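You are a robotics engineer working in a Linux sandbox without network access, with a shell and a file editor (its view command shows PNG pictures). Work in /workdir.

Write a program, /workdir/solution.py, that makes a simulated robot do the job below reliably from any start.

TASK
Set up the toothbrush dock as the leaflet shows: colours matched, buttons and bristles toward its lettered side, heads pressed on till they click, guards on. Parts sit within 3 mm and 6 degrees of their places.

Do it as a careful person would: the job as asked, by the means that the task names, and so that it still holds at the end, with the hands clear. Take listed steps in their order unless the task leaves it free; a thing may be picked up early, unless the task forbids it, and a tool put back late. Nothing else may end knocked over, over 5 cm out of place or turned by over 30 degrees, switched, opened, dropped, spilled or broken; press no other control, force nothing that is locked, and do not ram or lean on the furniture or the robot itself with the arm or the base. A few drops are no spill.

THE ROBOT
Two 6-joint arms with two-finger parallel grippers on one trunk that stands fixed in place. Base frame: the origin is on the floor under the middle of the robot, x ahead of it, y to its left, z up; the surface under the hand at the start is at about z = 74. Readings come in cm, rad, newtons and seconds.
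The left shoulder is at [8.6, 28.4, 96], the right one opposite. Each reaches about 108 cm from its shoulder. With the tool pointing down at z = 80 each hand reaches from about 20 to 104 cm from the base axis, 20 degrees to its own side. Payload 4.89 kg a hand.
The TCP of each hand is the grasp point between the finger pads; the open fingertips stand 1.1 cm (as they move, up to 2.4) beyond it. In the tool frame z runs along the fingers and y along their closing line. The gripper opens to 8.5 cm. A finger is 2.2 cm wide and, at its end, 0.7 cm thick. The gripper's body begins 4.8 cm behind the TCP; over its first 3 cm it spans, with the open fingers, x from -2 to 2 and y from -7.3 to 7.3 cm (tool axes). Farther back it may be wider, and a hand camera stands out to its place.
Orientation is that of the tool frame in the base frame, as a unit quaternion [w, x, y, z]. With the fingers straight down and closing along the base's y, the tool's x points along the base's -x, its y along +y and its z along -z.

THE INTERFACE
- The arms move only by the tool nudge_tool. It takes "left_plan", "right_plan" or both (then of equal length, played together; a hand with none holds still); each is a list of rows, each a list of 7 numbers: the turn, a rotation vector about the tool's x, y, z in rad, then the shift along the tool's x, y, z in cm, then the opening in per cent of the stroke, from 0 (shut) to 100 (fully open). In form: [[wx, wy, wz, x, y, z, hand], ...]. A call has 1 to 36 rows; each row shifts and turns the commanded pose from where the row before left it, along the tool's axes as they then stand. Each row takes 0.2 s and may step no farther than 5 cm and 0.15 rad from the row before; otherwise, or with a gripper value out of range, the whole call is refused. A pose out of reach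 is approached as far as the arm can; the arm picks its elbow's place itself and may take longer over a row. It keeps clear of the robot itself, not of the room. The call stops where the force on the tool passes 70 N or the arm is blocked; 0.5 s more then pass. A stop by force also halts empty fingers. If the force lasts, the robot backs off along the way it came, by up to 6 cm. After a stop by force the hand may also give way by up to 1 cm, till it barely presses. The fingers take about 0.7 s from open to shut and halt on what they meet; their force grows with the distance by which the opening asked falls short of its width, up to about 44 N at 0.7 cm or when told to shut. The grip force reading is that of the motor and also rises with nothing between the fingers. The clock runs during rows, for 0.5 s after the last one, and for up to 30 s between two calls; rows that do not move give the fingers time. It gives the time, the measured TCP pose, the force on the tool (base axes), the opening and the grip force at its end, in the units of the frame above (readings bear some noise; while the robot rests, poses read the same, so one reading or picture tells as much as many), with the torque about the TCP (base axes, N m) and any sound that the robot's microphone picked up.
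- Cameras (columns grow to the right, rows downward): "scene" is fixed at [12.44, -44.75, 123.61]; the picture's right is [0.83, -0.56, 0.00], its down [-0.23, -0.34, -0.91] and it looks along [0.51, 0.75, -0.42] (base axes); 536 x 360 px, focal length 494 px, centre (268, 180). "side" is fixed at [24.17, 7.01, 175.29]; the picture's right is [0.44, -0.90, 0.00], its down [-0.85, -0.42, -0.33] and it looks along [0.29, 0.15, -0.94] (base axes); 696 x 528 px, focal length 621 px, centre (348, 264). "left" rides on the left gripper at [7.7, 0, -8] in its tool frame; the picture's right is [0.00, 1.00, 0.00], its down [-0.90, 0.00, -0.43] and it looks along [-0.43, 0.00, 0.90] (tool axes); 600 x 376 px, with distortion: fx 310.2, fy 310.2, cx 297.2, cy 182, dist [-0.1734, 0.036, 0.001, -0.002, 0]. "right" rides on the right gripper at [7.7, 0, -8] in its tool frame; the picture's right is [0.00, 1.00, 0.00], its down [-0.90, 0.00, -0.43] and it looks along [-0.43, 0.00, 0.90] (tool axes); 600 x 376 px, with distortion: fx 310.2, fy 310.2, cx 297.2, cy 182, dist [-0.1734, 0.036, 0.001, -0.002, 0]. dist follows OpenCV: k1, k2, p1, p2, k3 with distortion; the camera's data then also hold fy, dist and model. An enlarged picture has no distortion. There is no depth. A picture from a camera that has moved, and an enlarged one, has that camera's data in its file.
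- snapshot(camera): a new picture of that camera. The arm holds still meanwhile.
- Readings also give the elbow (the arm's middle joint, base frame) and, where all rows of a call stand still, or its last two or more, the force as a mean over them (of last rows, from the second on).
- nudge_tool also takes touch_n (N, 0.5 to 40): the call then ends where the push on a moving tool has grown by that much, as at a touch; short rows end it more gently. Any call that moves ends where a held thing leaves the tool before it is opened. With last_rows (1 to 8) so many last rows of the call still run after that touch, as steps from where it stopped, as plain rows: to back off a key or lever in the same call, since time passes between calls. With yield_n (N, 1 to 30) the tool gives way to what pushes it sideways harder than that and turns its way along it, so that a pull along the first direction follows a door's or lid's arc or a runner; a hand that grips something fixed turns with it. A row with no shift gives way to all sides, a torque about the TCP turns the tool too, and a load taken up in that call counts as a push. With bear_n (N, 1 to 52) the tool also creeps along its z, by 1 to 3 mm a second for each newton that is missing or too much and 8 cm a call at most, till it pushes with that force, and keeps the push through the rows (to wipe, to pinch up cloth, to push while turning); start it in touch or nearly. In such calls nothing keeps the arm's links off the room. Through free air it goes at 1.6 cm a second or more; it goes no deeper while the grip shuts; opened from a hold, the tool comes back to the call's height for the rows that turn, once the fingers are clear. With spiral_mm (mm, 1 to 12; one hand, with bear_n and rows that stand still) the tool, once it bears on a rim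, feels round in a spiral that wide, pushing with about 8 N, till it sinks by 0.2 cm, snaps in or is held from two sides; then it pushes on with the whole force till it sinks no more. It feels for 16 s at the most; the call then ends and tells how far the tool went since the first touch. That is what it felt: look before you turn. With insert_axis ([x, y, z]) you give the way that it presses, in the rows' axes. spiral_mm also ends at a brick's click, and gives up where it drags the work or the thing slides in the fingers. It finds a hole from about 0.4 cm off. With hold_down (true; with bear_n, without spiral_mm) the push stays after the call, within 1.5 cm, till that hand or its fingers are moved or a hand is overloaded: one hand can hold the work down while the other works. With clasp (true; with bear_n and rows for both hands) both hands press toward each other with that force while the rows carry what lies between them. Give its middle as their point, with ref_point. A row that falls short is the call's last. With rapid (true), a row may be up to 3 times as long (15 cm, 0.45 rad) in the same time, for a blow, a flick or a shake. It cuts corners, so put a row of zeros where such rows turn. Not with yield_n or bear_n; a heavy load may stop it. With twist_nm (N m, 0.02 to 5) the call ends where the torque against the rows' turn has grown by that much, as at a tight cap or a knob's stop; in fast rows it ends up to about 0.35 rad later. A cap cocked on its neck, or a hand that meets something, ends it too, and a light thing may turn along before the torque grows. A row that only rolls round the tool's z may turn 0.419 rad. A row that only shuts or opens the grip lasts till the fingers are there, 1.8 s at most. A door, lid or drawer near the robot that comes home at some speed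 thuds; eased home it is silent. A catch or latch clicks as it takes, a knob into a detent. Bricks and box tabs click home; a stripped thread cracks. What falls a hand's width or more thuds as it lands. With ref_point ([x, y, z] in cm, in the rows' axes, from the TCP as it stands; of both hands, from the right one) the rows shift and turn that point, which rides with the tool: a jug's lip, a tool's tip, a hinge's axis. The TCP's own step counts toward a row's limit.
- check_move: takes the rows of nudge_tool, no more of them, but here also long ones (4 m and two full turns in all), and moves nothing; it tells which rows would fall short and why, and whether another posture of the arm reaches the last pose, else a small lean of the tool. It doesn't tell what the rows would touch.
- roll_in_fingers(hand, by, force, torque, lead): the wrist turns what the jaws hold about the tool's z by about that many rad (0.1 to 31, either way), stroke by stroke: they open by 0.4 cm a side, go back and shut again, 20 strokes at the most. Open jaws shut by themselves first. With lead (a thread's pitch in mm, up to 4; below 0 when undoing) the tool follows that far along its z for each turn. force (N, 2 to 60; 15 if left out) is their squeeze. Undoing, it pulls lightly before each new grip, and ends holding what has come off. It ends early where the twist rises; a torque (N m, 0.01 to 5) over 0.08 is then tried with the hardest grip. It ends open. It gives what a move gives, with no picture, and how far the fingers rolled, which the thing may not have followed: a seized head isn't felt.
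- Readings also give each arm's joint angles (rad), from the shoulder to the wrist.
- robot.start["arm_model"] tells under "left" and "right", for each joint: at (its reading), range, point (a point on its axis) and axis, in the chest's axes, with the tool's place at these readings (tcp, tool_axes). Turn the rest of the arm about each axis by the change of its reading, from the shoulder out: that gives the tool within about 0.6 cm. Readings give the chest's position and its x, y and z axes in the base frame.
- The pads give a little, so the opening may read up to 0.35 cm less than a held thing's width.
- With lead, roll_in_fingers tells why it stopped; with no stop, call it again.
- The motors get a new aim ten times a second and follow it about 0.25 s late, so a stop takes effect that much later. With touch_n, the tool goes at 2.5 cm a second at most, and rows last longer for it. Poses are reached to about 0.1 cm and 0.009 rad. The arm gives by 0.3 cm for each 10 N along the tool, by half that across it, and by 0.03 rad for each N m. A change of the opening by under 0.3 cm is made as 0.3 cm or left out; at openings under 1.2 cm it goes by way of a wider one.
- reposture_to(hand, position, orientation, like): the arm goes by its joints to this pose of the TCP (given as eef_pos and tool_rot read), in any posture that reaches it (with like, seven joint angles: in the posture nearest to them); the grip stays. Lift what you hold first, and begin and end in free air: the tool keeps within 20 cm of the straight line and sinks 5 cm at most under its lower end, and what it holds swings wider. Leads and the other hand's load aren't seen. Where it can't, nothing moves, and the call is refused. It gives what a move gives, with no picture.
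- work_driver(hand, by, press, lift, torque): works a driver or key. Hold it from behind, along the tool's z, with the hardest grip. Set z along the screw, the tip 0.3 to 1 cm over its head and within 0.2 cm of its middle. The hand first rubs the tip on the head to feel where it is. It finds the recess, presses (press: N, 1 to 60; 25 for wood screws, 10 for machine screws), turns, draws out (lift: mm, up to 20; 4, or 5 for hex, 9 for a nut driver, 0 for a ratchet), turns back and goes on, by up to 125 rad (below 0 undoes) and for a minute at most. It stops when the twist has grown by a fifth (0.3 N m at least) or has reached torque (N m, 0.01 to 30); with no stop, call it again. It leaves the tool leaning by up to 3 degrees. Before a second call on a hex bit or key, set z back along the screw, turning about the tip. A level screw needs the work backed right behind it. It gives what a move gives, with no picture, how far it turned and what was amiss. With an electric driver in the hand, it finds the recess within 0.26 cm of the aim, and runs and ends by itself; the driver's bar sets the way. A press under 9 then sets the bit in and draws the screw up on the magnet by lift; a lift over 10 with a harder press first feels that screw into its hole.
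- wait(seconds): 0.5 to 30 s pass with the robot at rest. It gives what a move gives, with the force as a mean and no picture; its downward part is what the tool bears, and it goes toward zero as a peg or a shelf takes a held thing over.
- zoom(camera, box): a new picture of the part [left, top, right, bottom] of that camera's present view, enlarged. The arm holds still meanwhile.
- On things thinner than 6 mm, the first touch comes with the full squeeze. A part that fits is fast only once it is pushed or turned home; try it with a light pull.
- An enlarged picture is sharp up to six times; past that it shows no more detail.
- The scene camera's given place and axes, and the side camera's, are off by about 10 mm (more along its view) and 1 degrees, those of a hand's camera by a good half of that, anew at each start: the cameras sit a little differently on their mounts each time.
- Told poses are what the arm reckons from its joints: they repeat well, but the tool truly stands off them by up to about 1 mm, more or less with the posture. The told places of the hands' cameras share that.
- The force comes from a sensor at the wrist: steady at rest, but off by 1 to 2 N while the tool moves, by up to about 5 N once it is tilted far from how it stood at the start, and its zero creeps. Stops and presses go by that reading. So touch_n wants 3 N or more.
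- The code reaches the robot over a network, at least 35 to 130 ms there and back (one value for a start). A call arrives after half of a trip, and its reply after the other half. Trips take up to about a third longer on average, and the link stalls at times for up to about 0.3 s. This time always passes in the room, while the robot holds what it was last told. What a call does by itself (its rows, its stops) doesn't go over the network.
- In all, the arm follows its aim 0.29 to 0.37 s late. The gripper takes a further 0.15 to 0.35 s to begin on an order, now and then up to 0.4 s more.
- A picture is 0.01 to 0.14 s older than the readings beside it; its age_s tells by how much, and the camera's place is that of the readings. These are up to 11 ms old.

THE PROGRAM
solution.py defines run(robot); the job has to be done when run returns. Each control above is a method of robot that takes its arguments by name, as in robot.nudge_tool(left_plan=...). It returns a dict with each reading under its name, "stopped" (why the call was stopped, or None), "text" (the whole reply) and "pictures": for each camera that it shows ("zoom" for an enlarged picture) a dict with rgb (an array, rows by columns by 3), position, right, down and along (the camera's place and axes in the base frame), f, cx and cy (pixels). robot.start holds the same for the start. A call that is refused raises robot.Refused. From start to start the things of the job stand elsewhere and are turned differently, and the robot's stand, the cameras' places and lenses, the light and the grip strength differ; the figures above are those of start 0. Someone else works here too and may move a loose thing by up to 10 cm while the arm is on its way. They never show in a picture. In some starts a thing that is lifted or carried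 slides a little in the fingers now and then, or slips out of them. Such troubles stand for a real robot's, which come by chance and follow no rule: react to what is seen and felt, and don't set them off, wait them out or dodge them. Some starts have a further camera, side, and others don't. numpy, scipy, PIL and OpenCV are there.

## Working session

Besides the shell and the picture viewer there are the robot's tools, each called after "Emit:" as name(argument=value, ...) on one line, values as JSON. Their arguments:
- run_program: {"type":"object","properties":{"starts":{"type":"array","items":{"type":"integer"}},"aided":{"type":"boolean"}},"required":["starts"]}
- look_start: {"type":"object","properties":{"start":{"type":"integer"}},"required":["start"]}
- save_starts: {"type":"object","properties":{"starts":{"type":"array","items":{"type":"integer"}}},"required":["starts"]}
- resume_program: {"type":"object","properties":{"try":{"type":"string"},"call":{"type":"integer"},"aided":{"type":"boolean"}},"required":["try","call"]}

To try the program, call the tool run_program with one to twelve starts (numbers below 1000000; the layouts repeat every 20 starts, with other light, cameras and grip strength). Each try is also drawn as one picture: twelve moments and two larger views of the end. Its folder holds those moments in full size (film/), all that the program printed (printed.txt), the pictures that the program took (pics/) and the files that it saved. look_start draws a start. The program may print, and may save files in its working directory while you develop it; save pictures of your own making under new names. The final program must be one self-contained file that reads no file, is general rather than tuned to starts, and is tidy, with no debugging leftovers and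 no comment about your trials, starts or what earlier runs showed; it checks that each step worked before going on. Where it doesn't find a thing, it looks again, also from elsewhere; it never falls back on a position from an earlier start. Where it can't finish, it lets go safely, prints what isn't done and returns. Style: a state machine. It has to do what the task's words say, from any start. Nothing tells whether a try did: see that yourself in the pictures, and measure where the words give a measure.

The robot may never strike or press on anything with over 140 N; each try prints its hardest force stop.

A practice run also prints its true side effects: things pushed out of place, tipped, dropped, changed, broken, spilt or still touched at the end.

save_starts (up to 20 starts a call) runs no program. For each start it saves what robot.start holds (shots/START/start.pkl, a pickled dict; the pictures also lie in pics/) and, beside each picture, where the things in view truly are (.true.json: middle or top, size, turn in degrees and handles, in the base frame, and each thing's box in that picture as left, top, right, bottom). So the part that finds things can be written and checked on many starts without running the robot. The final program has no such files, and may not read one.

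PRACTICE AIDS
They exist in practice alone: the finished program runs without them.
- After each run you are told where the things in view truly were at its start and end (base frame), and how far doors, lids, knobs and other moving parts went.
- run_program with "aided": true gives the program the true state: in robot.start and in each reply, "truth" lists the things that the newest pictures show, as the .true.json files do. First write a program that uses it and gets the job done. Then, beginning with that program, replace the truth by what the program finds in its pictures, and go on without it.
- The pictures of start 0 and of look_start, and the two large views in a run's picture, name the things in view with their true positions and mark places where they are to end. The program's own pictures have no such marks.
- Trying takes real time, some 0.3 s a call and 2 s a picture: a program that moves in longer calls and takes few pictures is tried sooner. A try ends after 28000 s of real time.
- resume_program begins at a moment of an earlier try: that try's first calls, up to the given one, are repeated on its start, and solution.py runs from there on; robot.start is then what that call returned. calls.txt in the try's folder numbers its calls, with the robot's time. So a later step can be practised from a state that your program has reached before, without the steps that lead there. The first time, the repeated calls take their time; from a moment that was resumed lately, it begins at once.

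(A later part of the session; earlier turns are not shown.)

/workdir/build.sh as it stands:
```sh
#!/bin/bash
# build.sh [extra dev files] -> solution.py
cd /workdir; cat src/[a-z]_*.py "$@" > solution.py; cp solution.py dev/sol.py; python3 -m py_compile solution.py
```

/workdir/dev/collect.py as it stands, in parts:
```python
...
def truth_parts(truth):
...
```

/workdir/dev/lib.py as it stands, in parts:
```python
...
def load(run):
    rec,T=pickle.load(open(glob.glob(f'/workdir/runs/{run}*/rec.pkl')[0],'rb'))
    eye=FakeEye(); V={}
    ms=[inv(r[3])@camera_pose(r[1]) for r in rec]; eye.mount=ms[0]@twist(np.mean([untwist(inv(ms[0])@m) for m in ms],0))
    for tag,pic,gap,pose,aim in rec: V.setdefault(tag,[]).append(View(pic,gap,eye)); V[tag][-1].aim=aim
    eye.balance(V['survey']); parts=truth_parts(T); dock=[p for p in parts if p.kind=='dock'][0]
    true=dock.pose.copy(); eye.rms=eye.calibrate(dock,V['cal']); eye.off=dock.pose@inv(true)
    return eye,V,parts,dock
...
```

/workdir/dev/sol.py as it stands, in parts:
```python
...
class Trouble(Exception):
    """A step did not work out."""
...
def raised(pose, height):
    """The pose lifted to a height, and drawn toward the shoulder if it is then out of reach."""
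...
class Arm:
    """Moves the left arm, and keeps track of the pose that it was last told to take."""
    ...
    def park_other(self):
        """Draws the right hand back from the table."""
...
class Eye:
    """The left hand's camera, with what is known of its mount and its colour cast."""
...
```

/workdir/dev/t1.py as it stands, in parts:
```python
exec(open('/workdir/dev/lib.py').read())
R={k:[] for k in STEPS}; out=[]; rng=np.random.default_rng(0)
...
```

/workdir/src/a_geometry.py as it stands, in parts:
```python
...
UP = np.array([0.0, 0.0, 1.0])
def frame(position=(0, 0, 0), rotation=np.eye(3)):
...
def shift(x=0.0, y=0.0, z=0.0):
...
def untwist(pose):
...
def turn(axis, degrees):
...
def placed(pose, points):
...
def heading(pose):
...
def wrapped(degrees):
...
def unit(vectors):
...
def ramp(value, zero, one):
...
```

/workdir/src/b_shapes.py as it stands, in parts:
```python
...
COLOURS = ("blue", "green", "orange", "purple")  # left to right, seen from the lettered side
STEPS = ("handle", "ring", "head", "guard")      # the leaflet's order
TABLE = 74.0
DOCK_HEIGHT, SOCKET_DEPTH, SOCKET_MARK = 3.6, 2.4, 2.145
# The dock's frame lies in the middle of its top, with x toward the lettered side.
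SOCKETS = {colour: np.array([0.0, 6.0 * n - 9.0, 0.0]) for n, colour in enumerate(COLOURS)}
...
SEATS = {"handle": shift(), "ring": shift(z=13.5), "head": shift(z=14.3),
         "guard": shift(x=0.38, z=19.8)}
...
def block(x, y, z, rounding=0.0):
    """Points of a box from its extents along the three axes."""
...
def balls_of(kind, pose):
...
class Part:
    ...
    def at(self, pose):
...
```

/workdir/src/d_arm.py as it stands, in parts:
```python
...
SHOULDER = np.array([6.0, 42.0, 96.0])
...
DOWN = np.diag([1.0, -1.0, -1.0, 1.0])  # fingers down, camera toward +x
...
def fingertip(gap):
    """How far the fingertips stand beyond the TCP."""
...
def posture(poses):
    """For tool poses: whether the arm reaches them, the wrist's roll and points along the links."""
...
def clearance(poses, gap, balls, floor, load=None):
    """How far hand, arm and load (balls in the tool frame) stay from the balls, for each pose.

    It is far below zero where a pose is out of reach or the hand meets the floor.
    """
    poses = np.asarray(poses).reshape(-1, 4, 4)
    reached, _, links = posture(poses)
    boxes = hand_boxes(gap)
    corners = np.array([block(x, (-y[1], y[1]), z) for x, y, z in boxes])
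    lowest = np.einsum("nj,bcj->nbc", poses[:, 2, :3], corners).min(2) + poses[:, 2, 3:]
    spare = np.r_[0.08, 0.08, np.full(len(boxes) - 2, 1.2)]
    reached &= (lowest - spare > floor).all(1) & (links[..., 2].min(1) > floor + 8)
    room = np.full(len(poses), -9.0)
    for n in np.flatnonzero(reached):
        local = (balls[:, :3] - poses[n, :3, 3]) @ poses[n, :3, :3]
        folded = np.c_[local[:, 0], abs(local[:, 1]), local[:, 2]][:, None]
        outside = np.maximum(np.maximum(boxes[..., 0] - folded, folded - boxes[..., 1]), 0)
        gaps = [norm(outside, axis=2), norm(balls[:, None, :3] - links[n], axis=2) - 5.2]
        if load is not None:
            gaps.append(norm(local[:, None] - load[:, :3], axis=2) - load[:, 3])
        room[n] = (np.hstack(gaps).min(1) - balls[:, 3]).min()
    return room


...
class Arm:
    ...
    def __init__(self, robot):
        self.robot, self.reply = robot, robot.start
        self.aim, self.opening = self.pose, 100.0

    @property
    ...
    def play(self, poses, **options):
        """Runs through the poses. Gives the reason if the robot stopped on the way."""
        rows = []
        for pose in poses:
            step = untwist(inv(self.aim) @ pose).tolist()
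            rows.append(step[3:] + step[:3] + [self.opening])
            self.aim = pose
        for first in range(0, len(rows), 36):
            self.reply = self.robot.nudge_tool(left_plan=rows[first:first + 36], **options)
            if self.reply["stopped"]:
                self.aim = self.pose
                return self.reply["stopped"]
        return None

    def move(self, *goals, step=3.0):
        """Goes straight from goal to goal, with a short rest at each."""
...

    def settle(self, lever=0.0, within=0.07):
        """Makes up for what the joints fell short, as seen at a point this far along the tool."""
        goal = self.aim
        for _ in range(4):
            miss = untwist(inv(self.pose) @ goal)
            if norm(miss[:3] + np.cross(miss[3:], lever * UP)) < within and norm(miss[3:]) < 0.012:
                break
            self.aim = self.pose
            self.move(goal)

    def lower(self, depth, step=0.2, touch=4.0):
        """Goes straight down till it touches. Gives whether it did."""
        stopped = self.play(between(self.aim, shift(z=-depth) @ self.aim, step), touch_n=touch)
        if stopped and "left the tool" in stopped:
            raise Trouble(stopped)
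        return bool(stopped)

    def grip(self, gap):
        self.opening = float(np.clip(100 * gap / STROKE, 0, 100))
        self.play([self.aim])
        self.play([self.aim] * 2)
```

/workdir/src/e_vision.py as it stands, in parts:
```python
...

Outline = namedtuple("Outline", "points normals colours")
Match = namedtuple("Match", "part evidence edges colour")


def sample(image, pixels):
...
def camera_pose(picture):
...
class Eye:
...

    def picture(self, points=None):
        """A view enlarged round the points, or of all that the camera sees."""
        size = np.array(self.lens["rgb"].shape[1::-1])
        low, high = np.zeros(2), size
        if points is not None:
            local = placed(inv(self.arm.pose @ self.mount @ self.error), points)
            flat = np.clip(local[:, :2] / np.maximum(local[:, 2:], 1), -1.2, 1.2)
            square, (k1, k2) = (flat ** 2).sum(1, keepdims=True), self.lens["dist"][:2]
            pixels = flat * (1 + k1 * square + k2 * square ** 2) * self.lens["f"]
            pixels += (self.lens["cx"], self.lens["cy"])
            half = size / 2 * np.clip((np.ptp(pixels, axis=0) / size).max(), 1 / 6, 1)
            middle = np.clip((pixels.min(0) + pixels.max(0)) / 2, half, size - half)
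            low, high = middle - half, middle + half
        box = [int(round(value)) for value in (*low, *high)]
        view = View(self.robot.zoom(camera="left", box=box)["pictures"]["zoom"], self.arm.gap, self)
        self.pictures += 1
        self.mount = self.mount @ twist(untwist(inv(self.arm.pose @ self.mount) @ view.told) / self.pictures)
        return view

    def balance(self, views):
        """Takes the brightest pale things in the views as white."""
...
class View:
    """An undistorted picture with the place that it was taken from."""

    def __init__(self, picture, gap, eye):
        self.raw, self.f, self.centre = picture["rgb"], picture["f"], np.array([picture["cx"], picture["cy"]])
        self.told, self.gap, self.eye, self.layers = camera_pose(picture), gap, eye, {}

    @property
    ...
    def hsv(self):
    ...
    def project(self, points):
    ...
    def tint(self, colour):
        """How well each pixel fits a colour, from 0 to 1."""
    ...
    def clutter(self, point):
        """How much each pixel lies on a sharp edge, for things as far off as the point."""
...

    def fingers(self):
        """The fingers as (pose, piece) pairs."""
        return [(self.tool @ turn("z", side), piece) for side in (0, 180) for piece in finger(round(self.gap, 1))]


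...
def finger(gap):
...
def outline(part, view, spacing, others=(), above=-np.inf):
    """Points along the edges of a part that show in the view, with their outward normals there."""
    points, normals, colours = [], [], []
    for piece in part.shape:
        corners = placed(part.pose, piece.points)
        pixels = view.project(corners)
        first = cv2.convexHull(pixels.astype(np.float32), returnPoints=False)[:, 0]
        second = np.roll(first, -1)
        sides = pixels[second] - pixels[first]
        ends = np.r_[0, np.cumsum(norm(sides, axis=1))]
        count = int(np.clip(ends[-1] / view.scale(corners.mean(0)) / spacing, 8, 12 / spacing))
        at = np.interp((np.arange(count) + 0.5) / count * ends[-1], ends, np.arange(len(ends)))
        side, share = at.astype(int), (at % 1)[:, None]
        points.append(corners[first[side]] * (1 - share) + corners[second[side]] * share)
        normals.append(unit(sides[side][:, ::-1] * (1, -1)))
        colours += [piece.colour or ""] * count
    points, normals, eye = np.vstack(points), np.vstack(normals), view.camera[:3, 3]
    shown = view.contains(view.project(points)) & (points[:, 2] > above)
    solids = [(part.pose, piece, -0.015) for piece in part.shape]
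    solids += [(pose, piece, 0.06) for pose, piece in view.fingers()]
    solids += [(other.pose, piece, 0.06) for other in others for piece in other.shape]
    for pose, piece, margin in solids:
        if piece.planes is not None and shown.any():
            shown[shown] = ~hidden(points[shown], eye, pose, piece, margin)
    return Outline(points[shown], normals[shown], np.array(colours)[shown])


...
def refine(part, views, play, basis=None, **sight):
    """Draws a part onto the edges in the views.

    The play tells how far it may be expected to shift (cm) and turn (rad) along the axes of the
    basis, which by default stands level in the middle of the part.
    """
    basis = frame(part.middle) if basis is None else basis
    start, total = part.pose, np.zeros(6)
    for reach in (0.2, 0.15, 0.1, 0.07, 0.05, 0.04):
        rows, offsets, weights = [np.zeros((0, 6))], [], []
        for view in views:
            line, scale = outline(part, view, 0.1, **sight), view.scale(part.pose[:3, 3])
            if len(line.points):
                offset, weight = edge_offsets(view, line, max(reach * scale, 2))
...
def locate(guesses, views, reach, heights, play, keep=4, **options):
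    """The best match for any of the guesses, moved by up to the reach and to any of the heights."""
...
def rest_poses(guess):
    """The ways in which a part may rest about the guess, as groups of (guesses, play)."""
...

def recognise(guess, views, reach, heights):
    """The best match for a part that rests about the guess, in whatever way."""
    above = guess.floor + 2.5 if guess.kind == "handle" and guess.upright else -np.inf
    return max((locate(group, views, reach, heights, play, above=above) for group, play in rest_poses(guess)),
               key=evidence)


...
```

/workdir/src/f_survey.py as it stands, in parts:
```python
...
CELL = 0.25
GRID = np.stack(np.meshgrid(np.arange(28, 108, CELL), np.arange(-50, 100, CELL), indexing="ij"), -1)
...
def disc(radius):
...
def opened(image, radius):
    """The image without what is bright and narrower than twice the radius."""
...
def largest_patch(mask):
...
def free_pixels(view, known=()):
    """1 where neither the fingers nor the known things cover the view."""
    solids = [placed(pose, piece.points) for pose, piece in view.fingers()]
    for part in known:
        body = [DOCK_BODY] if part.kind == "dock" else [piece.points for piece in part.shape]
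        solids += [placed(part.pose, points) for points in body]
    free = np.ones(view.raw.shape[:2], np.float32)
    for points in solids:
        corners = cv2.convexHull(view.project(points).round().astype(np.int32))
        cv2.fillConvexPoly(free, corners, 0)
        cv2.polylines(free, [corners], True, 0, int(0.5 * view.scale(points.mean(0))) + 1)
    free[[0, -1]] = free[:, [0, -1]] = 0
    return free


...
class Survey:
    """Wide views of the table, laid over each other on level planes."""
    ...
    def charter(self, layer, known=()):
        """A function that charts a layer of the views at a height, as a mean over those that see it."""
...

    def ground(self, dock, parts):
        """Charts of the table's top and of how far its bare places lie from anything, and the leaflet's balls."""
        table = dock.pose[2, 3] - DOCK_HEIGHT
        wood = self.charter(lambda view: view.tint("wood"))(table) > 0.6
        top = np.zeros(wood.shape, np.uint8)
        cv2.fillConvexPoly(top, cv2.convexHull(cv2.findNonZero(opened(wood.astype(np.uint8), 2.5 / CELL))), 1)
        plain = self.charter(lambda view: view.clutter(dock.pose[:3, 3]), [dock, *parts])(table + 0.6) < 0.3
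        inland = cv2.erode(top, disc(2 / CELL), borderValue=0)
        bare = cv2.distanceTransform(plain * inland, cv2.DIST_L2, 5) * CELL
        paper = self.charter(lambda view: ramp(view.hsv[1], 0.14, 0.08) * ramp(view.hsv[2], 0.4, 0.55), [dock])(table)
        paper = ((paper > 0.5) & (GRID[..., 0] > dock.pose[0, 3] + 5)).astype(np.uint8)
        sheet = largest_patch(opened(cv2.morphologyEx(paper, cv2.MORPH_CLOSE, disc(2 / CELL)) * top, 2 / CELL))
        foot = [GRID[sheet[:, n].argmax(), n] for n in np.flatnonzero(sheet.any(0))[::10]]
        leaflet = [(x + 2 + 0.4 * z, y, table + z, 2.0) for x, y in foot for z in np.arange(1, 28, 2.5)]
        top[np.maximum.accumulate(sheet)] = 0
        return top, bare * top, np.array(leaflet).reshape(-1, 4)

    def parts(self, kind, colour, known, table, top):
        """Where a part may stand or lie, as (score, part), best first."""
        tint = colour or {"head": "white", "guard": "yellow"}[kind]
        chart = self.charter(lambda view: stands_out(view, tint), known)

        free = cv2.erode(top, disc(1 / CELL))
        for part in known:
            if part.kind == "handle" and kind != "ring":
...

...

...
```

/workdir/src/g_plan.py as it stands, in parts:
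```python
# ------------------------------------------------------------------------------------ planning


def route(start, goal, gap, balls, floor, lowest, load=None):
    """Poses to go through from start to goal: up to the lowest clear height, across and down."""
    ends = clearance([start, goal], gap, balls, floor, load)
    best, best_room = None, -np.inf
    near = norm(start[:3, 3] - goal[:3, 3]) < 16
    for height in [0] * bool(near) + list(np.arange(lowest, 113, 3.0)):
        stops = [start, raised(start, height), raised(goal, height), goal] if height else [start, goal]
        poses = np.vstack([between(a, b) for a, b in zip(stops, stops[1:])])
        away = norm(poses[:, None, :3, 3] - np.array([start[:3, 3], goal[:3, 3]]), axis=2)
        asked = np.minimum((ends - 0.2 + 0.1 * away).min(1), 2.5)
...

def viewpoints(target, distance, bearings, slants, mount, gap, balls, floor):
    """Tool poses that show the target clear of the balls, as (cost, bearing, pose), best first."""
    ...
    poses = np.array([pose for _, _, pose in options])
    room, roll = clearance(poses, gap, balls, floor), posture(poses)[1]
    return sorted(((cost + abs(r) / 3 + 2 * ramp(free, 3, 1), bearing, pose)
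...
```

```bash
cd /workdir && python3 - <<'E'
import re
def sub(f,a,b):
    s=open(f).read(); assert s.count(a)==1,(f,a,s.count(a)); open(f,'w').write(s.replace(a,b))
# shapes
sub('src/b_shapes.py','TABLE = 74.0\n','COLOURED = ("handle", "ring")\nTABLE, TRAY = 74.0, 0.6\n')
# arm
s=open('src/d_arm.py').read()
s=s[:s.index('    def settle(')]+s[s.index('    def lower('):]
s=s.replace('np.full(len(boxes) - 2, 1.2)','np.full(len(boxes) - 2, 1.55)')
s=s.replace('''        self.aim, self.opening = self.pose, 100.0
''','''        self.aim, self.opening, self.sounds = self.pose, 100.0, []
''')
s=s.replace('''            if self.reply["stopped"]:
                self.aim = self.pose
''','''            self.sounds.append(self.reply.get("heard") or "")
            if self.reply["stopped"]:
                self.aim = self.pose
''')
s=s.replace('''    def grip(self, gap):''','''    def press(self, force):
        """Pushes down, little by little, till something clicks or the force is reached; then eases off."""
        rest, self.sounds = self.push, []
        for _ in range(24):
            self.move(shift(z=-0.2) @ self.aim)
            clicked = any("snap" in sound or "click" in sound for sound in self.sounds)
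            if self.push - rest > (18 if clicked else force):
                break
        self.move(shift(z=self.pose[2, 3] - self.aim[2, 3]) @ self.aim, step=0.3)
        return clicked

    def grip(self, gap):''')
open('src/d_arm.py','w').write(s)
# vision
s=open('src/e_vision.py').read()
s=s[:s.index('def recognise(')]+'''def recognise(guess, views, reach, heights, others):
    """The best match for a part that rests about the guess, in whatever way."""
    above = guess.floor + 2.5 if guess.kind == "handle" and guess.upright else -np.inf
    matches = [locate(group, views, reach, heights, play, others=others, above=above)
               for group, play in rest_poses(guess)]
    return max(matches, key=lambda match: match.evidence - 17 * len(views) * (match.part.pose[2, 2] < -0.7))
'''
s=s.replace('''Outline = namedtuple("Outline", "points normals colours")
Match = namedtuple("Match", "part evidence edges colour")
''','''# The play of a fit: how far a thing may shift (cm) and turn (rad) from where it is expected.
LEVEL = np.array([1, 1, 1, 1e-4, 1e-4, 0.3])
LOOSE = np.array([1, 1, 1, 0.2, 0.2, 0.2])
SLIDING = np.array([1, 1, 0.002, 1e-4, 1e-4, 0.3])
IN_HAND = np.array([0.05, 0.3, 0.15, 0.03, 0.05, 0.2])

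Outline = namedtuple("Outline", "points normals colours")


class Match(namedtuple("Match", "part evidence edges colour")):
    """A part as fitted to views, and how well their edges and colours bear it out."""

    @property
    def good(self):
        return self.edges > 0.45 and self.colour > 0.35
''')
s=s.replace('''    def picture(self, points=None):
        """A view enlarged round the points, or of all that the camera sees."""''','''    def picture(self, points=None, held=None):
        """A view enlarged round the points, or of all that the camera sees."""''')
s=s.replace('''self.arm.gap, self)
''','''self.arm.gap, held, self)
''')
s=s.replace('''    def __init__(self, picture, gap, eye):''','''    def __init__(self, picture, gap, held, eye):''')
s=s.replace('''        self.told, self.gap, self.eye, self.layers = camera_pose(picture), gap, eye, {}
''','''        self.told, self.gap, self.held, self.eye, self.layers = camera_pose(picture), gap, held, eye, {}
''')
s=s.replace('''    def fingers(self):
        """The fingers as (pose, piece) pairs."""
        return [(self.tool @ turn("z", side), piece) for side in (0, 180) for piece in finger(round(self.gap, 1))]
''','''    def hand(self):
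        """The fingers and what they hold, as (pose, piece) pairs."""
        tool = self.tool
        pieces = [(tool @ turn("z", side), piece) for side in (0, 180) for piece in finger(round(self.gap, 1))]
        return pieces + ([(tool @ self.held.pose, piece) for piece in self.held.shape] if self.held else [])
''')
s=s.replace('view.fingers()','view.hand()')
s=s.replace('''    """Draws a part onto the edges in the views.

    The play tells how far it may be expected to shift (cm) and turn (rad) along the axes of the
    basis, which by default stands level in the middle of the part.
    """''','''    """Draws a part onto the edges in the views.

    The play is along the axes of the basis, which by default stands level in the middle of the part.
    """''')
open('src/e_vision.py','w').write(s)
s=open('src/f_survey.py').read().replace('view.fingers()','view.hand()').replace('neither the fingers nor','neither the hand nor')
open('src/f_survey.py','w').write(s)
s=open('src/g_plan.py').read()
s=s.replace('def viewpoints(target, distance, bearings, slants, mount, gap, balls, floor):','def viewpoints(target, distance, bearings, slants, mount, gap, balls, floor, load):')
s=s.replace('clearance(poses, gap, balls, floor), posture','clearance(poses, gap, balls, floor, load), posture')
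s=s.replace('''# ------------------------------------------------------------------------------------ planning

''','''# ------------------------------------------------------------------------------------ planning

HOVER = 4.2
# How each kind is held: the height on its axis, how far the fingertips reach past it, the angle between
# the ways to close on it, how far the hand may lean while it stands, and how far aside it may be held.
Hold = namedtuple("Hold", "height past spacing lean asides")
HOLDS = {"handle": Hold(10.3, 1.0, 15, 20, (0,)), "ring": Hold(0.4, 0.25, 15, 10, (0, -0.5, 0.5)),
         "head": Hold(6.5, 1.1, 180, 40, (0,)), "guard": Hold(1.6, 0.7, 90, 40, (0, -0.5, 0.5))}
Grasp = namedtuple("Grasp", "cost part tool gap rise")
Goal = namedtuple("Goal", "cost part socket")

''')
s+='''def awkwardness(tools, gap, balls, floor, rise):
    """The cost of working at each tool pose, coming from above; infinite where it can't be done."""
    tools = np.array(tools)
    room = np.min([clearance(shift(z=height) @ tools, gap, balls, floor) for height in (0, rise / 2, rise)], 0)
    lean = np.degrees(np.arccos(np.clip(-tools[:, 2, 2], -1, 1)))
    cost = (lean / 20) ** 2 + abs(posture(tools)[1]) / 4 + 4 * ramp(room, 1.5, 0.1) ** 2
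    return np.where(room > 0.1, cost, np.inf)


def footprint(tool, width, gap):
    """Places that the two fingertips pass over while they close."""
    sides = np.linspace(width / 2 + 0.3, gap / 2 + 1.0, 6)
    points = list(product(np.linspace(-1.2, 1.2, 9), np.r_[sides, -sides], [fingertip(gap)]))
    return placed(tool, points)[:, :2]


def grasps(part, balls, floor, roughness):
    """The ways to take a part, cheapest first. Roughness tells how uneven the ground is at places."""
    hold, axis = HOLDS[part.kind], part.pose[:3, 2]
    if abs(axis[2]) > 0.7:
        bearings = heading(part.pose) + np.arange(0, 360, hold.spacing)
    else:
        bearings = np.degrees(np.arctan2(axis[1], axis[0])) + np.array([0, 180])
    most = hold.lean if axis[2] > 0.7 else 60
    place, points, options = frame(placed(part.pose, hold.height * UP)), part.points, []
    for bearing, lean, aside in product(bearings, range(-most, most + 1, 5), hold.asides):
        tool = place @ turn("z", bearing) @ turn("y", lean) @ DOWN @ shift(aside, 0, hold.past - 2.4)
        lowest = placed(tool, [(-1.1, 0, 2.42), (1.1, 0, 2.42)])[:, 2].min()
        tool[2, 3] += max(floor + 0.15 - lowest, 0)
        width = np.ptp(points @ tool[:3, 1])
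        for margin in (1.6, 0.9):
            cost = abs(aside) + 1.6 - margin + 2 * (part.kind == "handle" and tool[:3, 0] @ part.pose[:3, 0] < 0.4)
            if lowest < floor + 1.6:
                cost += 25 * roughness(footprint(tool, width, width + margin)).mean()
            rise = max(points[:, 2].max() + 1.5 - lowest, 5)
            cost += awkwardness([tool], width + margin, balls, floor, rise)[0]
            options.append(Grasp(cost, part, tool, width + margin, rise))
    return sorted((grasp for grasp in options if grasp.cost < np.inf), key=lambda grasp: grasp.cost)


'''
open('src/g_plan.py','w').write(s)
E
cat > src/h_bench.py <<'E'
# --------------------------------------------------------------------------------------- bench

# The turns about its own axis that leave a part the same.
SYMMETRY = {"handle": 360, "ring": 15, "head": 360, "guard": 180}


def apart(one, other):
    """The level distance between two parts."""
    return norm((one.middle - other.middle)[:2])


def sits(part, seat):
    """Whether a part lies well within the given measure of its seat."""
    error = inv(seat.pose) @ part.pose
    turned = 0 if part.kind == "ring" else heading(error)
    if part.kind == "guard":
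        turned = wrapped(2 * turned) / 2
    return norm(part.middle - seat.middle) < 0.27 and abs(turned) < 5 and error[2, 2] > np.cos(np.radians(5))


class Bench:
    """What is known of the table and of the things on it."""

    def __init__(self):
        self.dock, self.done, self.tried = None, set(), set()
        self.loose, self.guesses = {}, {}  # parts with the views of them; places still to be looked at
        self.holders, self.snags = [], np.zeros((0, 2))
        self.bare, self.leaflet = None, None

    @property
    def table(self):
        return self.dock.pose[2, 3] - DOCK_HEIGHT

    @property
    def missing(self):
        return [place for place in product(STEPS, COLOURS) if place not in self.done]

    @property
    def step(self):
        return self.missing[0][0] if self.missing else None

    @property
    def wanted(self):
        """How many parts of each kind and colour have yet to be found."""
        needed = Counter((kind, socket if kind in COLOURED else None) for kind, socket in self.missing)
        return needed - Counter((part.kind, part.colour) for part in self.loose)

    @property
    def fitted(self):
        return [self.seat(*place) for place in sorted(self.done)]

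    def seat(self, kind, socket):
        pose = self.dock.pose @ frame(SOCKETS[socket] - SOCKET_DEPTH * UP) @ SEATS[kind]
        return Part(kind, socket if kind in COLOURED else None, pose)

    def chart(self, survey):
        """Takes from a survey where the parts may be and where the table is bare."""
        top, self.leaflet = survey.ground(self.dock)
        self.loose, self.guesses, known = {}, {}, [self.dock, *self.fitted]
        for (kind, colour), count in self.wanted.items():
            self.guesses[kind, colour] = [part for _, part in survey.parts(kind, colour, known, self.table, top)]
            known += self.guesses[kind, colour][:count]
        self.bare = survey.bare(top, self.table, known)

    def balls(self, *spared):
        """All that is in the hand's way, but for what stands at the places of the spared parts."""
        guessed = [part for key, count in self.wanted.items() for part in self.guesses.get(key, [])[:count]]
        unchecked = [self.seat(*place) for place in self.tried - self.done]
        balls = [self.leaflet, balls_of("dock", self.dock.pose)]
        for parts, doubt in (([*self.fitted, *unchecked, *self.loose], 0), (guessed, 1)):
            balls += [balls_of(part.kind, part.pose) + (0, 0, 0, doubt) for part in parts
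                      if all(apart(part, other) > 1.2 for other in spared)]
        balls += [balls_of("holder", pose) for pose in self.holders]
        return np.vstack(balls)

    def roughness(self, part):
        """A function that tells how likely a rim or the like is at places round a loose part."""
        views = self.loose[part]
        layers = [np.where(free_pixels(view, [part]), view.clutter(part.middle), 0.3).astype(np.float32)
                  for view in views]

        def rough(places):
            points = np.c_[places, np.full(len(places), part.floor + 0.6)][None]
            seen = np.min([sample(layer, view.project(points))[0] for view, layer in zip(views, layers)], 0)
            return np.maximum(seen, (norm(places[:, None] - self.snags, axis=2) < 0.15).any(1) / 2)

        return rough

    def socket_goals(self, held):
        """The places in the dock that a part may take."""
        sockets = [socket for kind, socket in self.missing if kind == held.kind and held.colour in (None, socket)]
        return [Goal(0, held.at(self.seat(held.kind, socket).pose @ turn("z", angle)), socket)
                for socket in sockets for angle in range(0, 360, SYMMETRY[held.kind])]

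    def rest_goals(self, part):
        """Places on the bare table to put a part down on, upright if it can be, for a better grasp."""
        places, bare = GRID[::12, ::12].reshape(-1, 2), self.bare[::12, ::12].ravel()
        balls = self.balls(part)
        room = (norm(places[:, None] - balls[:, :2], axis=2) - balls[:, 3]).min(1)
        costs = (3 * ramp(bare, 7, 2.5) + 3 * ramp(room, 12, 3) + abs(norm(places - SHOULDER[:2], axis=1) - 62) / 10
                 + 100 * ((bare < 2.5) | (room < 3)))
        attitudes = [(0, turn("z", heading(self.dock.pose)))]
        if part.pose[2, 2] < -0.7:
            attitudes += [(10, turn(axis, angle)) for axis in "xy" for angle in (90, -90)]
        if not part.upright:
            attitudes.append((25, frame(rotation=part.pose[:3, :3])))
        goals = []
        for n, (cost, attitude), angle in product(np.argsort(costs)[:8], attitudes, range(-180, 180, 30)):
            rest = part.at(turn("z", angle) @ attitude)
            pose = frame([*places[n] - rest.middle[:2], self.table - rest.floor]) @ rest.pose
            goals.append(Goal(20 + cost + costs[n] + abs(angle) / 120, part.at(pose), None))
        return [goal for goal in goals if goal.cost < 100]

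    def best_goal(self, goals, held, gap, taken=()):
        """The cheapest of the goals for a part that lies thus in the tool frame, or None."""
        best = None
        for socket in {goal.socket for goal in goals}:
            group = [goal for goal in goals if goal.socket == socket]
            balls = self.balls(*taken, *([group[0].part] if socket else []))
            tools = [goal.part.pose @ inv(held.pose) for goal in group]
            costs = awkwardness(tools, gap, balls, self.table, HOVER + 1) + [goal.cost for goal in group]
            if costs.min() < (best.cost if best else np.inf):
                best = group[costs.argmin()]._replace(cost=costs.min())
        return best

    def best_grasp(self):
        """The cheapest way to bring a loose part nearer to its place, or None."""
        options = {part: grasps(part, self.balls(part), part.floor, self.roughness(part)) for part in self.loose}
        for find_goals in (self.socket_goals, self.rest_goals):
            best = None
            for part, ways in options.items():
                goals = find_goals(part)
                for grasp in ways:
                    if best and grasp.cost + min(goal.cost for goal in goals) >= best.cost:
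                        break
                    goal = self.best_goal(goals, part.at(inv(grasp.tool) @ part.pose), grasp.gap, [part])
                    if goal and (not best or grasp.cost + goal.cost < best.cost):
                        best = grasp._replace(cost=grasp.cost + goal.cost)
            if best:
                return best
        return None


E
python3 - <<'E'
s=open('/workdir/src/f_survey.py').read()
a=s.index('    def ground('); b=s.index('    def parts(')
s=s[:a]+'''    def ground(self, dock):
        """A chart of the table's top in front of the leaflet, and balls that fill the leaflet."""
        table = dock.pose[2, 3] - DOCK_HEIGHT
        wood = self.charter(lambda view: view.tint("wood"))(table) > 0.6
        top = np.zeros(wood.shape, np.uint8)
        cv2.fillConvexPoly(top, cv2.convexHull(cv2.findNonZero(opened(wood.astype(np.uint8), 2.5 / CELL))), 1)
        paper = self.charter(lambda view: ramp(view.hsv[1], 0.14, 0.08) * ramp(view.hsv[2], 0.4, 0.55), [dock])(table)
        paper = ((paper > 0.5) & (GRID[..., 0] > dock.pose[0, 3] + 5)).astype(np.uint8)
        sheet = largest_patch(opened(cv2.morphologyEx(paper, cv2.MORPH_CLOSE, disc(2 / CELL)) * top, 2 / CELL))
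        foot = [GRID[sheet[:, n].argmax(), n] for n in np.flatnonzero(sheet.any(0))[::10]]
        leaflet = [(x + 2 + 0.4 * z, y, table + z, 2.0) for x, y in foot for z in np.arange(1, 28, 2.5)]
        top[np.maximum.accumulate(sheet)] = 0
        return top, np.array(leaflet).reshape(-1, 4)

    def bare(self, top, table, known):
        """A chart of how far each place on the table lies from any edge or rim."""
        middle = np.r_[GRID[top > 0].mean(0), table]
        plain = self.charter(lambda view: view.clutter(middle), known)(table + TRAY) < 0.3
        return cv2.distanceTransform(plain * cv2.erode(top, disc(2 / CELL), borderValue=0), cv2.DIST_L2, 5) * CELL

'''+s[b:]
open('/workdir/src/f_survey.py','w').write(s)
s=open('/workdir/dev/lib.py').read().replace('View(pic,gap,eye)','View(pic,gap,None,eye)'); open('/workdir/dev/lib.py','w').write(s)
E
cat > dev/t5.py <<'E'
exec(open('/workdir/dev/lib.py').read())
import json
def layout(s):
    th={}
    for f in glob.glob(f'/workdir/shots/{s}/pics/*.true.json'):
        for t in json.load(open(f))['things']: th[(t['name'],tuple(t['centre']))]=t
    parts=truth_parts(th.values())
    heads=sorted([p for p in parts if p.kind=='head'],key=lambda p:-p.pose[1,3])
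    parts.append(heads[-1].at(frame(heads[-1].pose[:3,3]-heads[-2].pose[:3,3])@heads[-1].pose)); parts[-1].tilt=0
    return parts
for s in map(int,sys.argv[1:]) if len(sys.argv)>1 else range(20):
    parts=layout(s); b=Bench(); b.dock=[p for p in parts if p.kind=='dock'][0]
    b.leaflet=np.array([(b.dock.pose[0,3]+19+.4*z,b.dock.pose[1,3]+y,74+z,2) for y in range(-18,19,3) for z in np.arange(1,28,2.5)])
    b.bare=np.where((GRID[...,0]>b.dock.pose[0,3]-12)&(GRID[...,0]<b.dock.pose[0,3]+12),6.,0)
    b.roughness=lambda p:(lambda q:np.zeros(len(q)))
    b.holders=[p.pose for p in parts if p.kind=='handle']
    for p in parts:
        if p.kind!='dock': b.guesses.setdefault((p.kind,p.colour),[]).append(p)
    out=[];t=time.time()
    for kind in STEPS:
        for p in parts:
            if p.kind==kind:
                if p.tilt: p.pose=shift(*p.centre)@turn('z',heading(p.pose))@turn('y',90)@shift(z=-1.17)
                b.loose[p]=[]
        for i in range(4):
            g=b.best_grasp()
            if not g: out.append('NONE'); break
            held=g.part.at(inv(g.tool)@g.part.pose); goal=b.best_goal(b.socket_goals(held),held,g.gap,[g.part])
            del b.loose[g.part]; lean=np.degrees(np.arcsin(-g.tool[2,0]))
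            out.append(f"{kind[:2]}{g.cost:.1f}"+(f"/L{lean:.0f}" if abs(lean)>1 else '')+(f"/a{wrapped(heading(g.tool)-heading(g.part.pose)):.0f}" if kind=='handle' else '')+('' if goal else 'REST'))
            b.done.add((kind,goal.socket if goal else [c for k,c in b.missing][0]))
    print(s,' '.join(out),round(time.time()-t),flush=True)
E
timeout 560 python3 dev/t5.py 0 5 13
```

```text
0 ha0.6/a-60 ha0.6/a-60 ha0.5/a-60 ha0.6/a-60 ri0.0 ri0.0 ri0.0 ri1.5/L5 he0.7 he0.7 he0.7 he0.6 gu0.2 gu0.3/L-5 gu0.3 gu0.6/L-10 30
5 ha0.7/a-60 ha0.7/a-60 ha0.7/a-60 ha0.8/a-60 ri0.0 ri0.0 ri0.2 ri0.0 he0.9 he1.0 he1.5/L-10 he3.9/L-25 gu0.3 gu0.5/L-5 gu0.7/L10 gu0.9/L-10 28
13 ha0.5/a60 ha0.5/a60 ha0.5/a60 ha0.6/a60 ri0.0 ri0.0 ri0.2 ri0.0 he0.8 he0.9 he0.9 he0.7 gu0.2 gu0.3 gu0.3 gu10.8/L-45 36
```

```bash
cd /workdir && python3 - <<'E'
def sub(f,a,b):
    s=open(f).read(); assert s.count(a)==1,(f,a,s.count(a)); open(f,'w').write(s.replace(a,b))
sub('src/g_plan.py','cost = (lean / 20) ** 2 +','cost = lean / 12 + (lean / 25) ** 2 +')
sub('src/g_plan.py','part.pose[:3, 0] < 0.4)','part.pose[:3, 0] < 0.65)')
E
cat > src/i_job.py <<'E'
# ----------------------------------------------------------------------------------------- job

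SURVEY_HEIGHT = 108
SURVEY_PLACES = ((50, -5), (50, 15), (50, 35), (50, 55), (64, 55), (64, 35), (64, 15), (64, -5))
SURVEY_CHANGES = ((0, 0, 180), (-4, 10, 140), (-4, -8, 220))  # shift and bearing, from survey to survey
CALIBRATION_VIEWS = ((180, 30), (90, 55), (90, 5), (-90, 5), (-90, 55), (180, 55), (30, 30))
# A part that touches no higher than this above its seat has found its way on.
ENTERED = {"handle": 1.2, "ring": 0.45, "head": 1.65, "guard": 0.7}
MOST_TROUBLES, MOST_PICKS = 14, 36


def around(points, margin):
    return block(*np.c_[points.min(0) - margin, points.max(0) + margin])


class Job:
    """The state machine. Each state does one thing, checks it and gives the next state."""

    def __init__(self, robot):
        self.robot, self.arm, self.bench = robot, Arm(robot), Bench()
        self.eye = Eye(robot, self.arm)
        self.calibrated, self.overview, self.counts = False, None, Counter()
        self.grasp, self.held, self.goal = None, None, None  # the held part's pose is in the tool frame
        self.faults = []

    def run(self):
        state = self.start
        while state:
            try:
                state = state()
            except (Trouble, self.robot.Refused) as trouble:
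                print(f"{state.__name__}: {trouble}")
                self.counts["troubles"] += 1
                state = self.finish if state == self.give_up else self.recover

    # Moving and looking

    @property
    def load(self):
        return balls_of(self.held.kind, self.held.pose) if self.held else None

    def go(self, goal, *spared):
        balls = self.bench.balls(*spared)
        stops, room = route(self.arm.aim, goal, self.arm.gap, balls, self.bench.table, 96, self.load)
        if room < -0.5:
            raise Trouble("there is no clear way")
        self.arm.move(*stops, step=3 if self.held else 4)

    def look_from(self, points, distance, bearings, slants):
        """The view of some points from the best of the bearings and slants, with its bearing; or None."""
        options = viewpoints((points.min(0) + points.max(0)) / 2, distance, bearings, slants, self.eye.mount,
                             self.arm.gap, self.bench.balls(), self.bench.floor, self.load)
        if not options:
            return None
        self.go(options[0][2])
        return self.eye.picture(points, self.held), options[0][1]

    def look_twice(self, points, distance, slants, first=None):
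        """Two views of some points from different sides, the first from one of these bearings if it can be."""
        every = np.arange(0, 360, 20)
        seen = self.look_from(points, distance, every if first is None else first, slants)
        seen = seen or self.look_from(points, distance, every, slants)
        if not seen:
            return []
        across = seen[1] + np.array([60, 80, 100, 120, -60, -80, -100, -120])
        second = (self.look_from(points, distance, across, slants)
                  or self.look_from(points, distance, seen[1] + np.array([30, -30, 150, -150]), slants))
        return [seen[0], second[0]] if second else [seen[0]]

    def inspect(self, guess, reach, heights):
        """Looks closely for a part about the guess. Gives the part and the views of it, or None."""
        tall = guess.kind == "handle"
        points, distance = around(guess.points, 1.2 if tall else 2.3), 27 if tall else 21
        slants = (45, 38, 55) if tall else (35, 25, 45, 55)
        front = heading(guess.pose) + np.arange(-60, 61, 20) if tall and guess.floor > self.bench.floor + 0.3 else None
        views = self.look_twice(points, distance, slants, front)
        if not views:
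            return None
        others = [part for part in [*self.bench.fitted, *self.bench.loose] if apart(part, guess) < 20]
        match = recognise(guess, views, reach, heights, others)
        if match.good and abs(match.part.pose[2, 2]) < 0.7:
            axis = np.degrees(np.arctan2(match.part.pose[1, 2], match.part.pose[0, 2]))
            ends = [self.look_from(points, distance, axis + end + np.array([-30, 0, 30]), (50, 40)) for end in (0, 180)]
            views += [seen[0] for seen in ends if seen]
            match = recognise(match.part, views, 0.5, (0,), others)
        return (match.part, views) if match.good else None

    def measure_held(self, view, reach):
        """Finds how the part lies in the fingers."""
        held, view.held = view.held, None
        place = placed(held.pose, HOLDS[held.kind].height * UP)
        play = IN_HAND * (1, 1, 1, 1, 1, 1e-3 if held.kind == "ring" else 1)
        match = locate([held.at(view.tool @ held.pose)], [view], reach, np.linspace(-reach, reach, 5), play,
                       basis=view.tool @ frame(place))
        if not match.good:
            raise Trouble(f"the {held} is not seen in the fingers")
        self.held = view.held = held.at(inv(view.tool) @ match.part.pose)

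    def measure_seat(self, view):
        """Finds the seat for the held part from what it is to go on."""
        kind, socket = self.held.kind, self.goal.socket
        base = self.bench.dock if kind == "handle" else self.bench.seat("head" if kind == "guard" else "handle", socket)
        others = [part for part in self.bench.fitted if part.kind != base.kind or apart(part, base) > 1]
        play = SLIDING * (1, 1, 1, 1, 1, 1e-3 if base.kind == "handle" else 1)
        match = locate([base], [view], 0.7, (0,), play, others=others, above=base.points[:, 2].max() - 5)
        if not match.good:
            raise Trouble(f"the {base} is not where it was")
        return match.part.pose @ inv(base.pose) @ self.goal.part.pose

    def line_up(self, aside):
        """Brings the held part right over its seat. Gives the seat."""
        for _ in range(4):
            both = [placed(self.arm.pose @ self.held.pose, self.held.at(np.eye(4)).points), self.goal.part.points]
            view = self.eye.picture(around(np.vstack(both), 4 if self.held.kind == "handle" else 1.8), self.held)
            self.measure_held(view, 0.3)
            seat = self.measure_seat(view)
            wanted = frame(HOVER * UP + aside * unit(view.tool[:3, 0] * (1, 1, 0))) @ seat
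            error = untwist(inv(wanted) @ view.tool @ self.held.pose)
            if norm(error[:2]) < 0.06 and norm(error[3:]) < 0.025:
                break
            self.arm.move(wanted @ inv(view.tool @ self.held.pose) @ self.arm.aim, step=1)
        return seat

    def height_above(self, seat):
        return (self.arm.pose @ self.held.pose)[2, 3] - seat[2, 3]

    def let_go(self):
        """Opens the fingers and draws them up clear of the part."""
        part = self.held.at(self.arm.pose @ self.held.pose)
        self.arm.grip(self.grasp.gap)
        self.held = None
        rise = max(part.points[:, 2].max() + 4 - self.arm.aim[2, 3], 4)
        self.arm.move(shift(z=rise) @ self.arm.aim, step=1.2)
        return part

    # States

    def start(self):
        self.arm.park_other()
        return self.survey

    def survey(self):
        """Looks over the whole table, each time from other places."""
        dx, dy, bearing = SURVEY_CHANGES[self.counts["surveys"] % len(SURVEY_CHANGES)]
        self.counts["surveys"] += 1
        self.arm.move(raised(self.arm.aim, SURVEY_HEIGHT))
        views = []
        for x, y in SURVEY_PLACES:
            self.arm.move(shift(x + dx, y + dy, SURVEY_HEIGHT) @ turn("z", bearing) @ DOWN, step=4)
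            views.append(self.eye.picture(held=self.held))
        if not self.calibrated:
            self.eye.balance(views)
        self.overview = Survey(views)
        return self.find_dock

    def find_dock(self):
        docks = self.overview.docks()
        if not docks:
            raise Trouble("the dock is not in sight")
        self.bench.dock = docks[0][1]
        self.bench.chart(self.overview)
        return self.measure_dock if self.calibrated else self.calibrate

    def calibrate(self):
        """Looks at the dock from all round, to learn its place and how the camera sits on the hand."""
        dock = self.bench.dock
        points = placed(dock.pose, block((-5, 5), (-14, 14), (0, 0)))
        looks = [self.look_from(points, 27, (bearing, bearing - 20, bearing + 20), (slant,))
                 for bearing, slant in CALIBRATION_VIEWS]
        views = [seen[0] for seen in looks if seen]
        if len(views) < 4 or self.eye.calibrate(dock, views) > 0.05:
            self.eye.error = np.eye(4)
            raise Trouble("the views of the dock do not agree")
        self.calibrated = True
        self.bench.level = dock.pose[2, 3]
        self.bench.chart(self.overview)
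        return self.take_stock

    def measure_dock(self):
        dock = self.bench.dock
        views = self.look_twice(placed(dock.pose, block((-5, 5), (-14, 14), (0, 0))), 36, (25, 15, 35))
        guess = dock.at(shift(z=self.bench.level - dock.pose[2, 3]) @ dock.pose)
        match = views and locate([guess], views, 1.2, (0,), SLIDING, others=self.bench.fitted)
        if not match or not match.good:
            raise Trouble("the dock is not where it seemed to be")
        self.bench.dock = match.part
        return self.carry if self.held else self.take_stock

    def take_stock(self):
        """Looks closely at the places where the parts for the present step may be."""
        bench = self.bench
        if bench.tried - bench.done:
            return self.check
        if not bench.step:
            return self.review
        for key in [key for key in bench.wanted if key[0] == bench.step]:
            guesses = bench.guesses.get(key, [])
            while guesses and bench.wanted[key]:
                found = self.inspect(guesses[0], 1.3, (-0.3, 0.3))
                del guesses[0]
                if found:
                    bench.add(*found)
        if not bench.loose:
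            raise Trouble(f"no {bench.step} is found")
        return self.choose

    def choose(self):
        self.counts["picks"] += 1
        if self.counts["picks"] > MOST_PICKS:
            return self.give_up
        self.grasp = self.bench.best_grasp()
        if not self.grasp:
            raise Trouble(f"no {self.bench.step} can be reached")
        return self.approach

    def approach(self):
        """Comes over the chosen part and makes sure that it is still there."""
        _, part, tool, gap, rise = self.grasp
        self.arm.move(raised(self.arm.aim, 0))
        self.arm.grip(gap)
        self.go(shift(z=rise) @ tool, part)
        view = self.eye.picture(around(part.points, 1.5))
        above = part.floor + 2.5 if part.kind == "handle" and part.upright else -np.inf
        play = SLIDING * (1, 1, 1, 1, 1, 1e-3 if part.kind == "ring" else 0.05)
        others = [other for other in [*self.bench.fitted, *self.bench.loose] if other is not part]
        match = locate([part], [view], 0.5, (0,), play, others=others, above=above)
        if not match.good:
            raise Trouble(f"the {part} is not where it was")
        tool = frame(match.part.middle - part.middle) @ tool
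        part.pose = match.part.pose
        self.arm.move(shift(z=rise) @ tool @ inv(view.tool) @ self.arm.aim, step=1)
        return self.pick

    def pick(self):
        _, part, tool, gap, rise = self.grasp
        width = np.ptp(part.points @ tool[:3, 1])
        if self.arm.lower(rise, step=0.5) and self.arm.pose[2, 3] > tool[2, 3] + 0.3:
            self.bench.snags = np.vstack([self.bench.snags, footprint(tool, width, gap)])
            self.arm.move(shift(z=rise) @ self.arm.aim, step=1)
            return self.choose
        self.arm.grip(0)
        if not width / 2 < self.arm.gap < width + 0.4:
            self.arm.grip(gap)
            raise Trouble(f"the fingers did not close on the {part}")
        self.held = part.at(inv(self.arm.pose) @ part.pose)
        del self.bench.loose[part]
        self.arm.move(shift(z=3) @ self.arm.aim, step=0.5)
        self.arm.move(shift(z=rise - 3) @ self.arm.aim, step=1.5)
        self.measure_held(self.eye.picture(around(part.points + rise * UP, 1.2), self.held), 0.8)
        self.counts["misses"] = 0
        return self.carry

    def carry(self):
        """Takes the held part over its place, or else over a bare spot where it can be grasped anew."""
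        bench, held, gap = self.bench, self.held, self.grasp.gap
        self.goal = self.counts["misses"] < 2 and bench.best_goal(bench.socket_goals(held), held, gap)
        self.goal = self.goal or bench.best_goal(bench.rest_goals(self.grasp.part), held, gap)
        if not self.goal:
            raise Trouble(f"there is no place for the {held}")
        self.go(shift(z=HOVER) @ self.goal.part.pose @ inv(held.pose))
        return self.insert if self.goal.socket else self.put_down

    def insert(self):
        kind = self.held.kind
        for aside in (0, 0, 0.15, -0.15, 0.3, -0.3):
            seat = self.line_up(aside)
            start = self.arm.aim
            self.bench.tried.add((kind, self.goal.socket))
            self.arm.lower(self.height_above(seat) + 0.3, touch=8 if kind == "head" else 4)
            if self.height_above(seat) < ENTERED[kind]:
                return self.press if kind == "head" else self.release
            self.arm.move(start, step=1)
        self.counts["misses"] += 2
        return self.carry

    def press(self):
        if self.arm.press(55):
            return self.release
        self.counts["misses"] += 1
        self.arm.move(shift(z=HOVER) @ self.arm.aim, step=0.5)
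        return self.carry

    def release(self):
        self.let_go()
        return self.check

    def put_down(self):
        if not self.arm.lower(HOVER + 0.6):
            raise Trouble("the table is not felt")
        part = self.let_go()
        self.bench.guesses.setdefault((part.kind, part.colour), []).insert(0, part)
        self.bench.add(*self.inspect(part, 1.0, (0,)) or self.lost(part))
        return self.take_stock

    def check(self):
        """Looks whether a part that was brought to the dock sits in its place."""
        place = min(self.bench.tried - self.bench.done)
        seat = self.bench.seat(*place)
        found = self.inspect(seat, 0.6, (0, 0.7, 1.4, 2.1))
        self.bench.tried.remove(place)
        if found and sits(found[0], seat):
            self.bench.done.add(place)
        elif found:
            self.bench.add(*found)
        return self.take_stock

    def review(self):
        return self.finish

    def recover(self):
        """Takes note of what the hand still holds, and begins again with a look round."""
        self.arm.aim = self.arm.pose
        if self.held and self.arm.gap < 0.3:
            self.held = None
        if not self.held and self.arm.opening == 0:
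            self.arm.grip(3)
        return self.survey if self.counts["troubles"] < MOST_TROUBLES else self.give_up

    def give_up(self):
        return self.finish

    def finish(self):
        self.arm.move(raised(self.arm.aim, 112))
        for kind, socket in self.bench.missing:
            print(f"Not done: the {kind} at the {socket} socket.")
        return None


def run(robot):
    Job(robot).run()
E
python3 - <<'E'
def sub(f,a,b):
    s=open(f).read(); assert s.count(a)==1,(f,a,s.count(a)); open(f,'w').write(s.replace(a,b))
sub('/workdir/src/h_bench.py','''    @property
    def missing(self):''','''    @property
    def floor(self):
        return self.table + TRAY

    @property
    def missing(self):''')
sub('/workdir/src/h_bench.py','''    def balls(self, *spared):''','''    def add(self, part, views):
        """Takes note of a loose part, unless it is known already."""
        if all(norm(part.middle - other.middle) > 1.2 for other in self.loose):
            self.loose[part] = views
            if part.kind == "handle" and part.upright and abs(part.floor - self.floor) < 0.3:
                self.holders.append(part.pose)

    def balls(self, *spared):''')
sub('/workdir/src/i_job.py','''        self.bench.guesses.setdefault((part.kind, part.colour), []).insert(0, part)
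        self.bench.add(*self.inspect(part, 1.0, (0,)) or self.lost(part))
''','''        self.bench.guesses[part.kind, part.colour].insert(0, part.at(shift(z=0.3) @ part.pose))
''')
sub('/workdir/src/i_job.py','''        self.arm.move(raised(self.arm.aim, 0))
''','')
E
cat > dev/debug.py <<'E'


# ---- development hooks
import pickle, time, os, traceback
np.set_printoptions(precision=2, suppress=True, linewidth=200)
DBG = dict(n=0, calls=0, job=None)
def _draw(view, parts, text, **kw):
    im = np.clip(view.raw * view.eye.gains * 230, 0, 255).astype('u1').copy()
    for p in parts:
        for u in view.project(outline(p, view, .1, **kw).points):
            cv2.circle(im, (int(u[0] * 8), int(u[1] * 8)), 6, (255, 0, 0) if p.colour != 'orange' else (0, 0, 255), -1, cv2.LINE_AA, 3)
    cv2.putText(im, text, (4, 18), 0, .55, (255, 0, 255), 2); return im
def _pose(P):
    return f"{P[:3,3]} y{heading(P):.1f} t{np.degrees(np.arccos(np.clip(P[2,2],-1,1))):.1f}"
def _pack(v): return (dict(rgb=v.raw,f=v.f,cx=v.centre[0],cy=v.centre[1],position=v.told[:3,3],right=v.told[:3,0],down=v.told[:3,1],along=v.told[:3,2]),v.gap,None if v.held is None else (v.held.kind,v.held.colour,v.held.pose))
def _note(tag, guess, views, m, extra, **kw):
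    DBG['n'] += 1; n = DBG['n']; e = DBG['job'].eye
    print(f"   #{n} {tag} {m.part} {_pose(m.part.pose)} d{(m.part.middle-guess.middle)} e{m.edges:.2f} c{m.colour:.2f} ev{m.evidence:.0f}{'' if m.good else ' BAD'}")
    cv2.imwrite(f"f{n:03d}.jpg", np.hstack([_draw(v, [m.part], f"{n} {tag}", **kw) for v in views])[:, :, ::-1])
    pickle.dump(dict(tag=tag, guess=(guess.kind, guess.colour, guess.pose), pose=m.part.pose, views=[_pack(v) for v in views], eye=(e.mount, e.error, e.gains),
                     others=[(p.kind, p.colour, p.pose) for p in kw.get('others', ())], extra=extra), open(f"f{n:03d}.pkl", 'wb'))
_locate, _recognise = locate, recognise
def locate(guesses, views, reach, heights, play, keep=4, **o):
    import sys
    m = _locate(guesses, views, reach, heights, play, keep, **o); who = sys._getframe(1).f_code.co_name
    if who in ('approach', 'measure_held', 'measure_seat', 'measure_dock', 'review'):
        _note(who, guesses[0], views, m, (reach, heights, play, o.get('basis'), o.get('above')), **{k: v for k, v in o.items() if k != 'basis'})
    return m
def recognise(guess, views, reach, heights, others):
    m = _recognise(guess, views, reach, heights, others); _note('recognise', guess, views, m, (reach, heights), others=others); return m
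class Counted:
    def __init__(s, r): s.r = r; s.start = r.start; s.Refused = r.Refused
    def __getattr__(s, k):
        def f(**kw):
            DBG['calls'] += 1; r = getattr(s.r, k)(**kw)
            if r.get('heard'): print('   heard', r['heard'], r['left_eef_pos'], r['left_force'])
            if r['stopped']: print('   stop', r['stopped'][:75], r['left_eef_pos'], r['left_force'])
            return r
        return f
def _save(job, name):
    b = job.bench; P = lambda p: p and (p.kind, p.colour, p.pose)
    pickle.dump(dict(state=name, done=b.done, tried=b.tried, dock=P(b.dock), level=getattr(b, 'level', None), holders=b.holders, eye=(job.eye.mount, job.eye.error, job.eye.gains, job.eye.pictures, job.eye.lens),
                     aim=job.arm.aim, opening=job.arm.opening, held=P(job.held), calibrated=job.calibrated), open(f"s{DBG['calls']:04d}.pkl", 'wb'))
def _wrap(name):
    f = getattr(Job, name)
    def g(self):
        print(f"[{DBG['calls']} t{self.arm.reply['time_s']:.0f} cpu{time.process_time():.0f}] {name}")
        if name in ('take_stock', 'recover'): _save(self, name)
        r = f(self)
        if name == 'choose' and self.grasp: q = self.grasp; print(f"   {q.part} cost {q.cost:.1f} gap {q.gap:.1f} tool {_pose(q.tool@DOWN)} rel {(inv(q.tool)@q.part.pose)[:3,3]}")
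        if name == 'pick' and self.held: print(f"   gap {self.arm.gap} held {_pose(DOWN@self.held.pose)}")
        if name == 'carry': print(f"   to {self.goal.socket} {_pose(self.goal.part.pose)} cost {self.goal.cost:.1f}")
        if name == 'calibrate': print('   ', untwist(self.eye.error), _pose(self.bench.dock.pose))
        if name == 'find_dock':
            e = self.eye; pickle.dump(([_pack(v) for v in self.overview.views], (e.mount, e.error, e.gains), self.bench.done), open(f"survey{self.counts['surveys']}.pkl", 'wb'))
        return r
    g.__name__ = name; setattr(Job, name, g)
for _n in 'start survey find_dock calibrate measure_dock take_stock choose approach pick carry insert press release put_down check review recover give_up finish'.split(): _wrap(_n)
_h = Job.height_above
def _ha(self, seat):
    v = _h(self, seat); print(f"   above {v:.2f} off {((self.arm.pose@self.held.pose)-seat)[:2,3]} held {_pose(DOWN@self.held.pose)}"); return v
Job.height_above = _ha
def run(robot):
    job = DBG['job'] = Job(Counted(robot))
    if 'HOOK' in globals(): HOOK(job)
    job.run()
E
./build.sh dev/debug.py && echo ok
```

```text
ok
```

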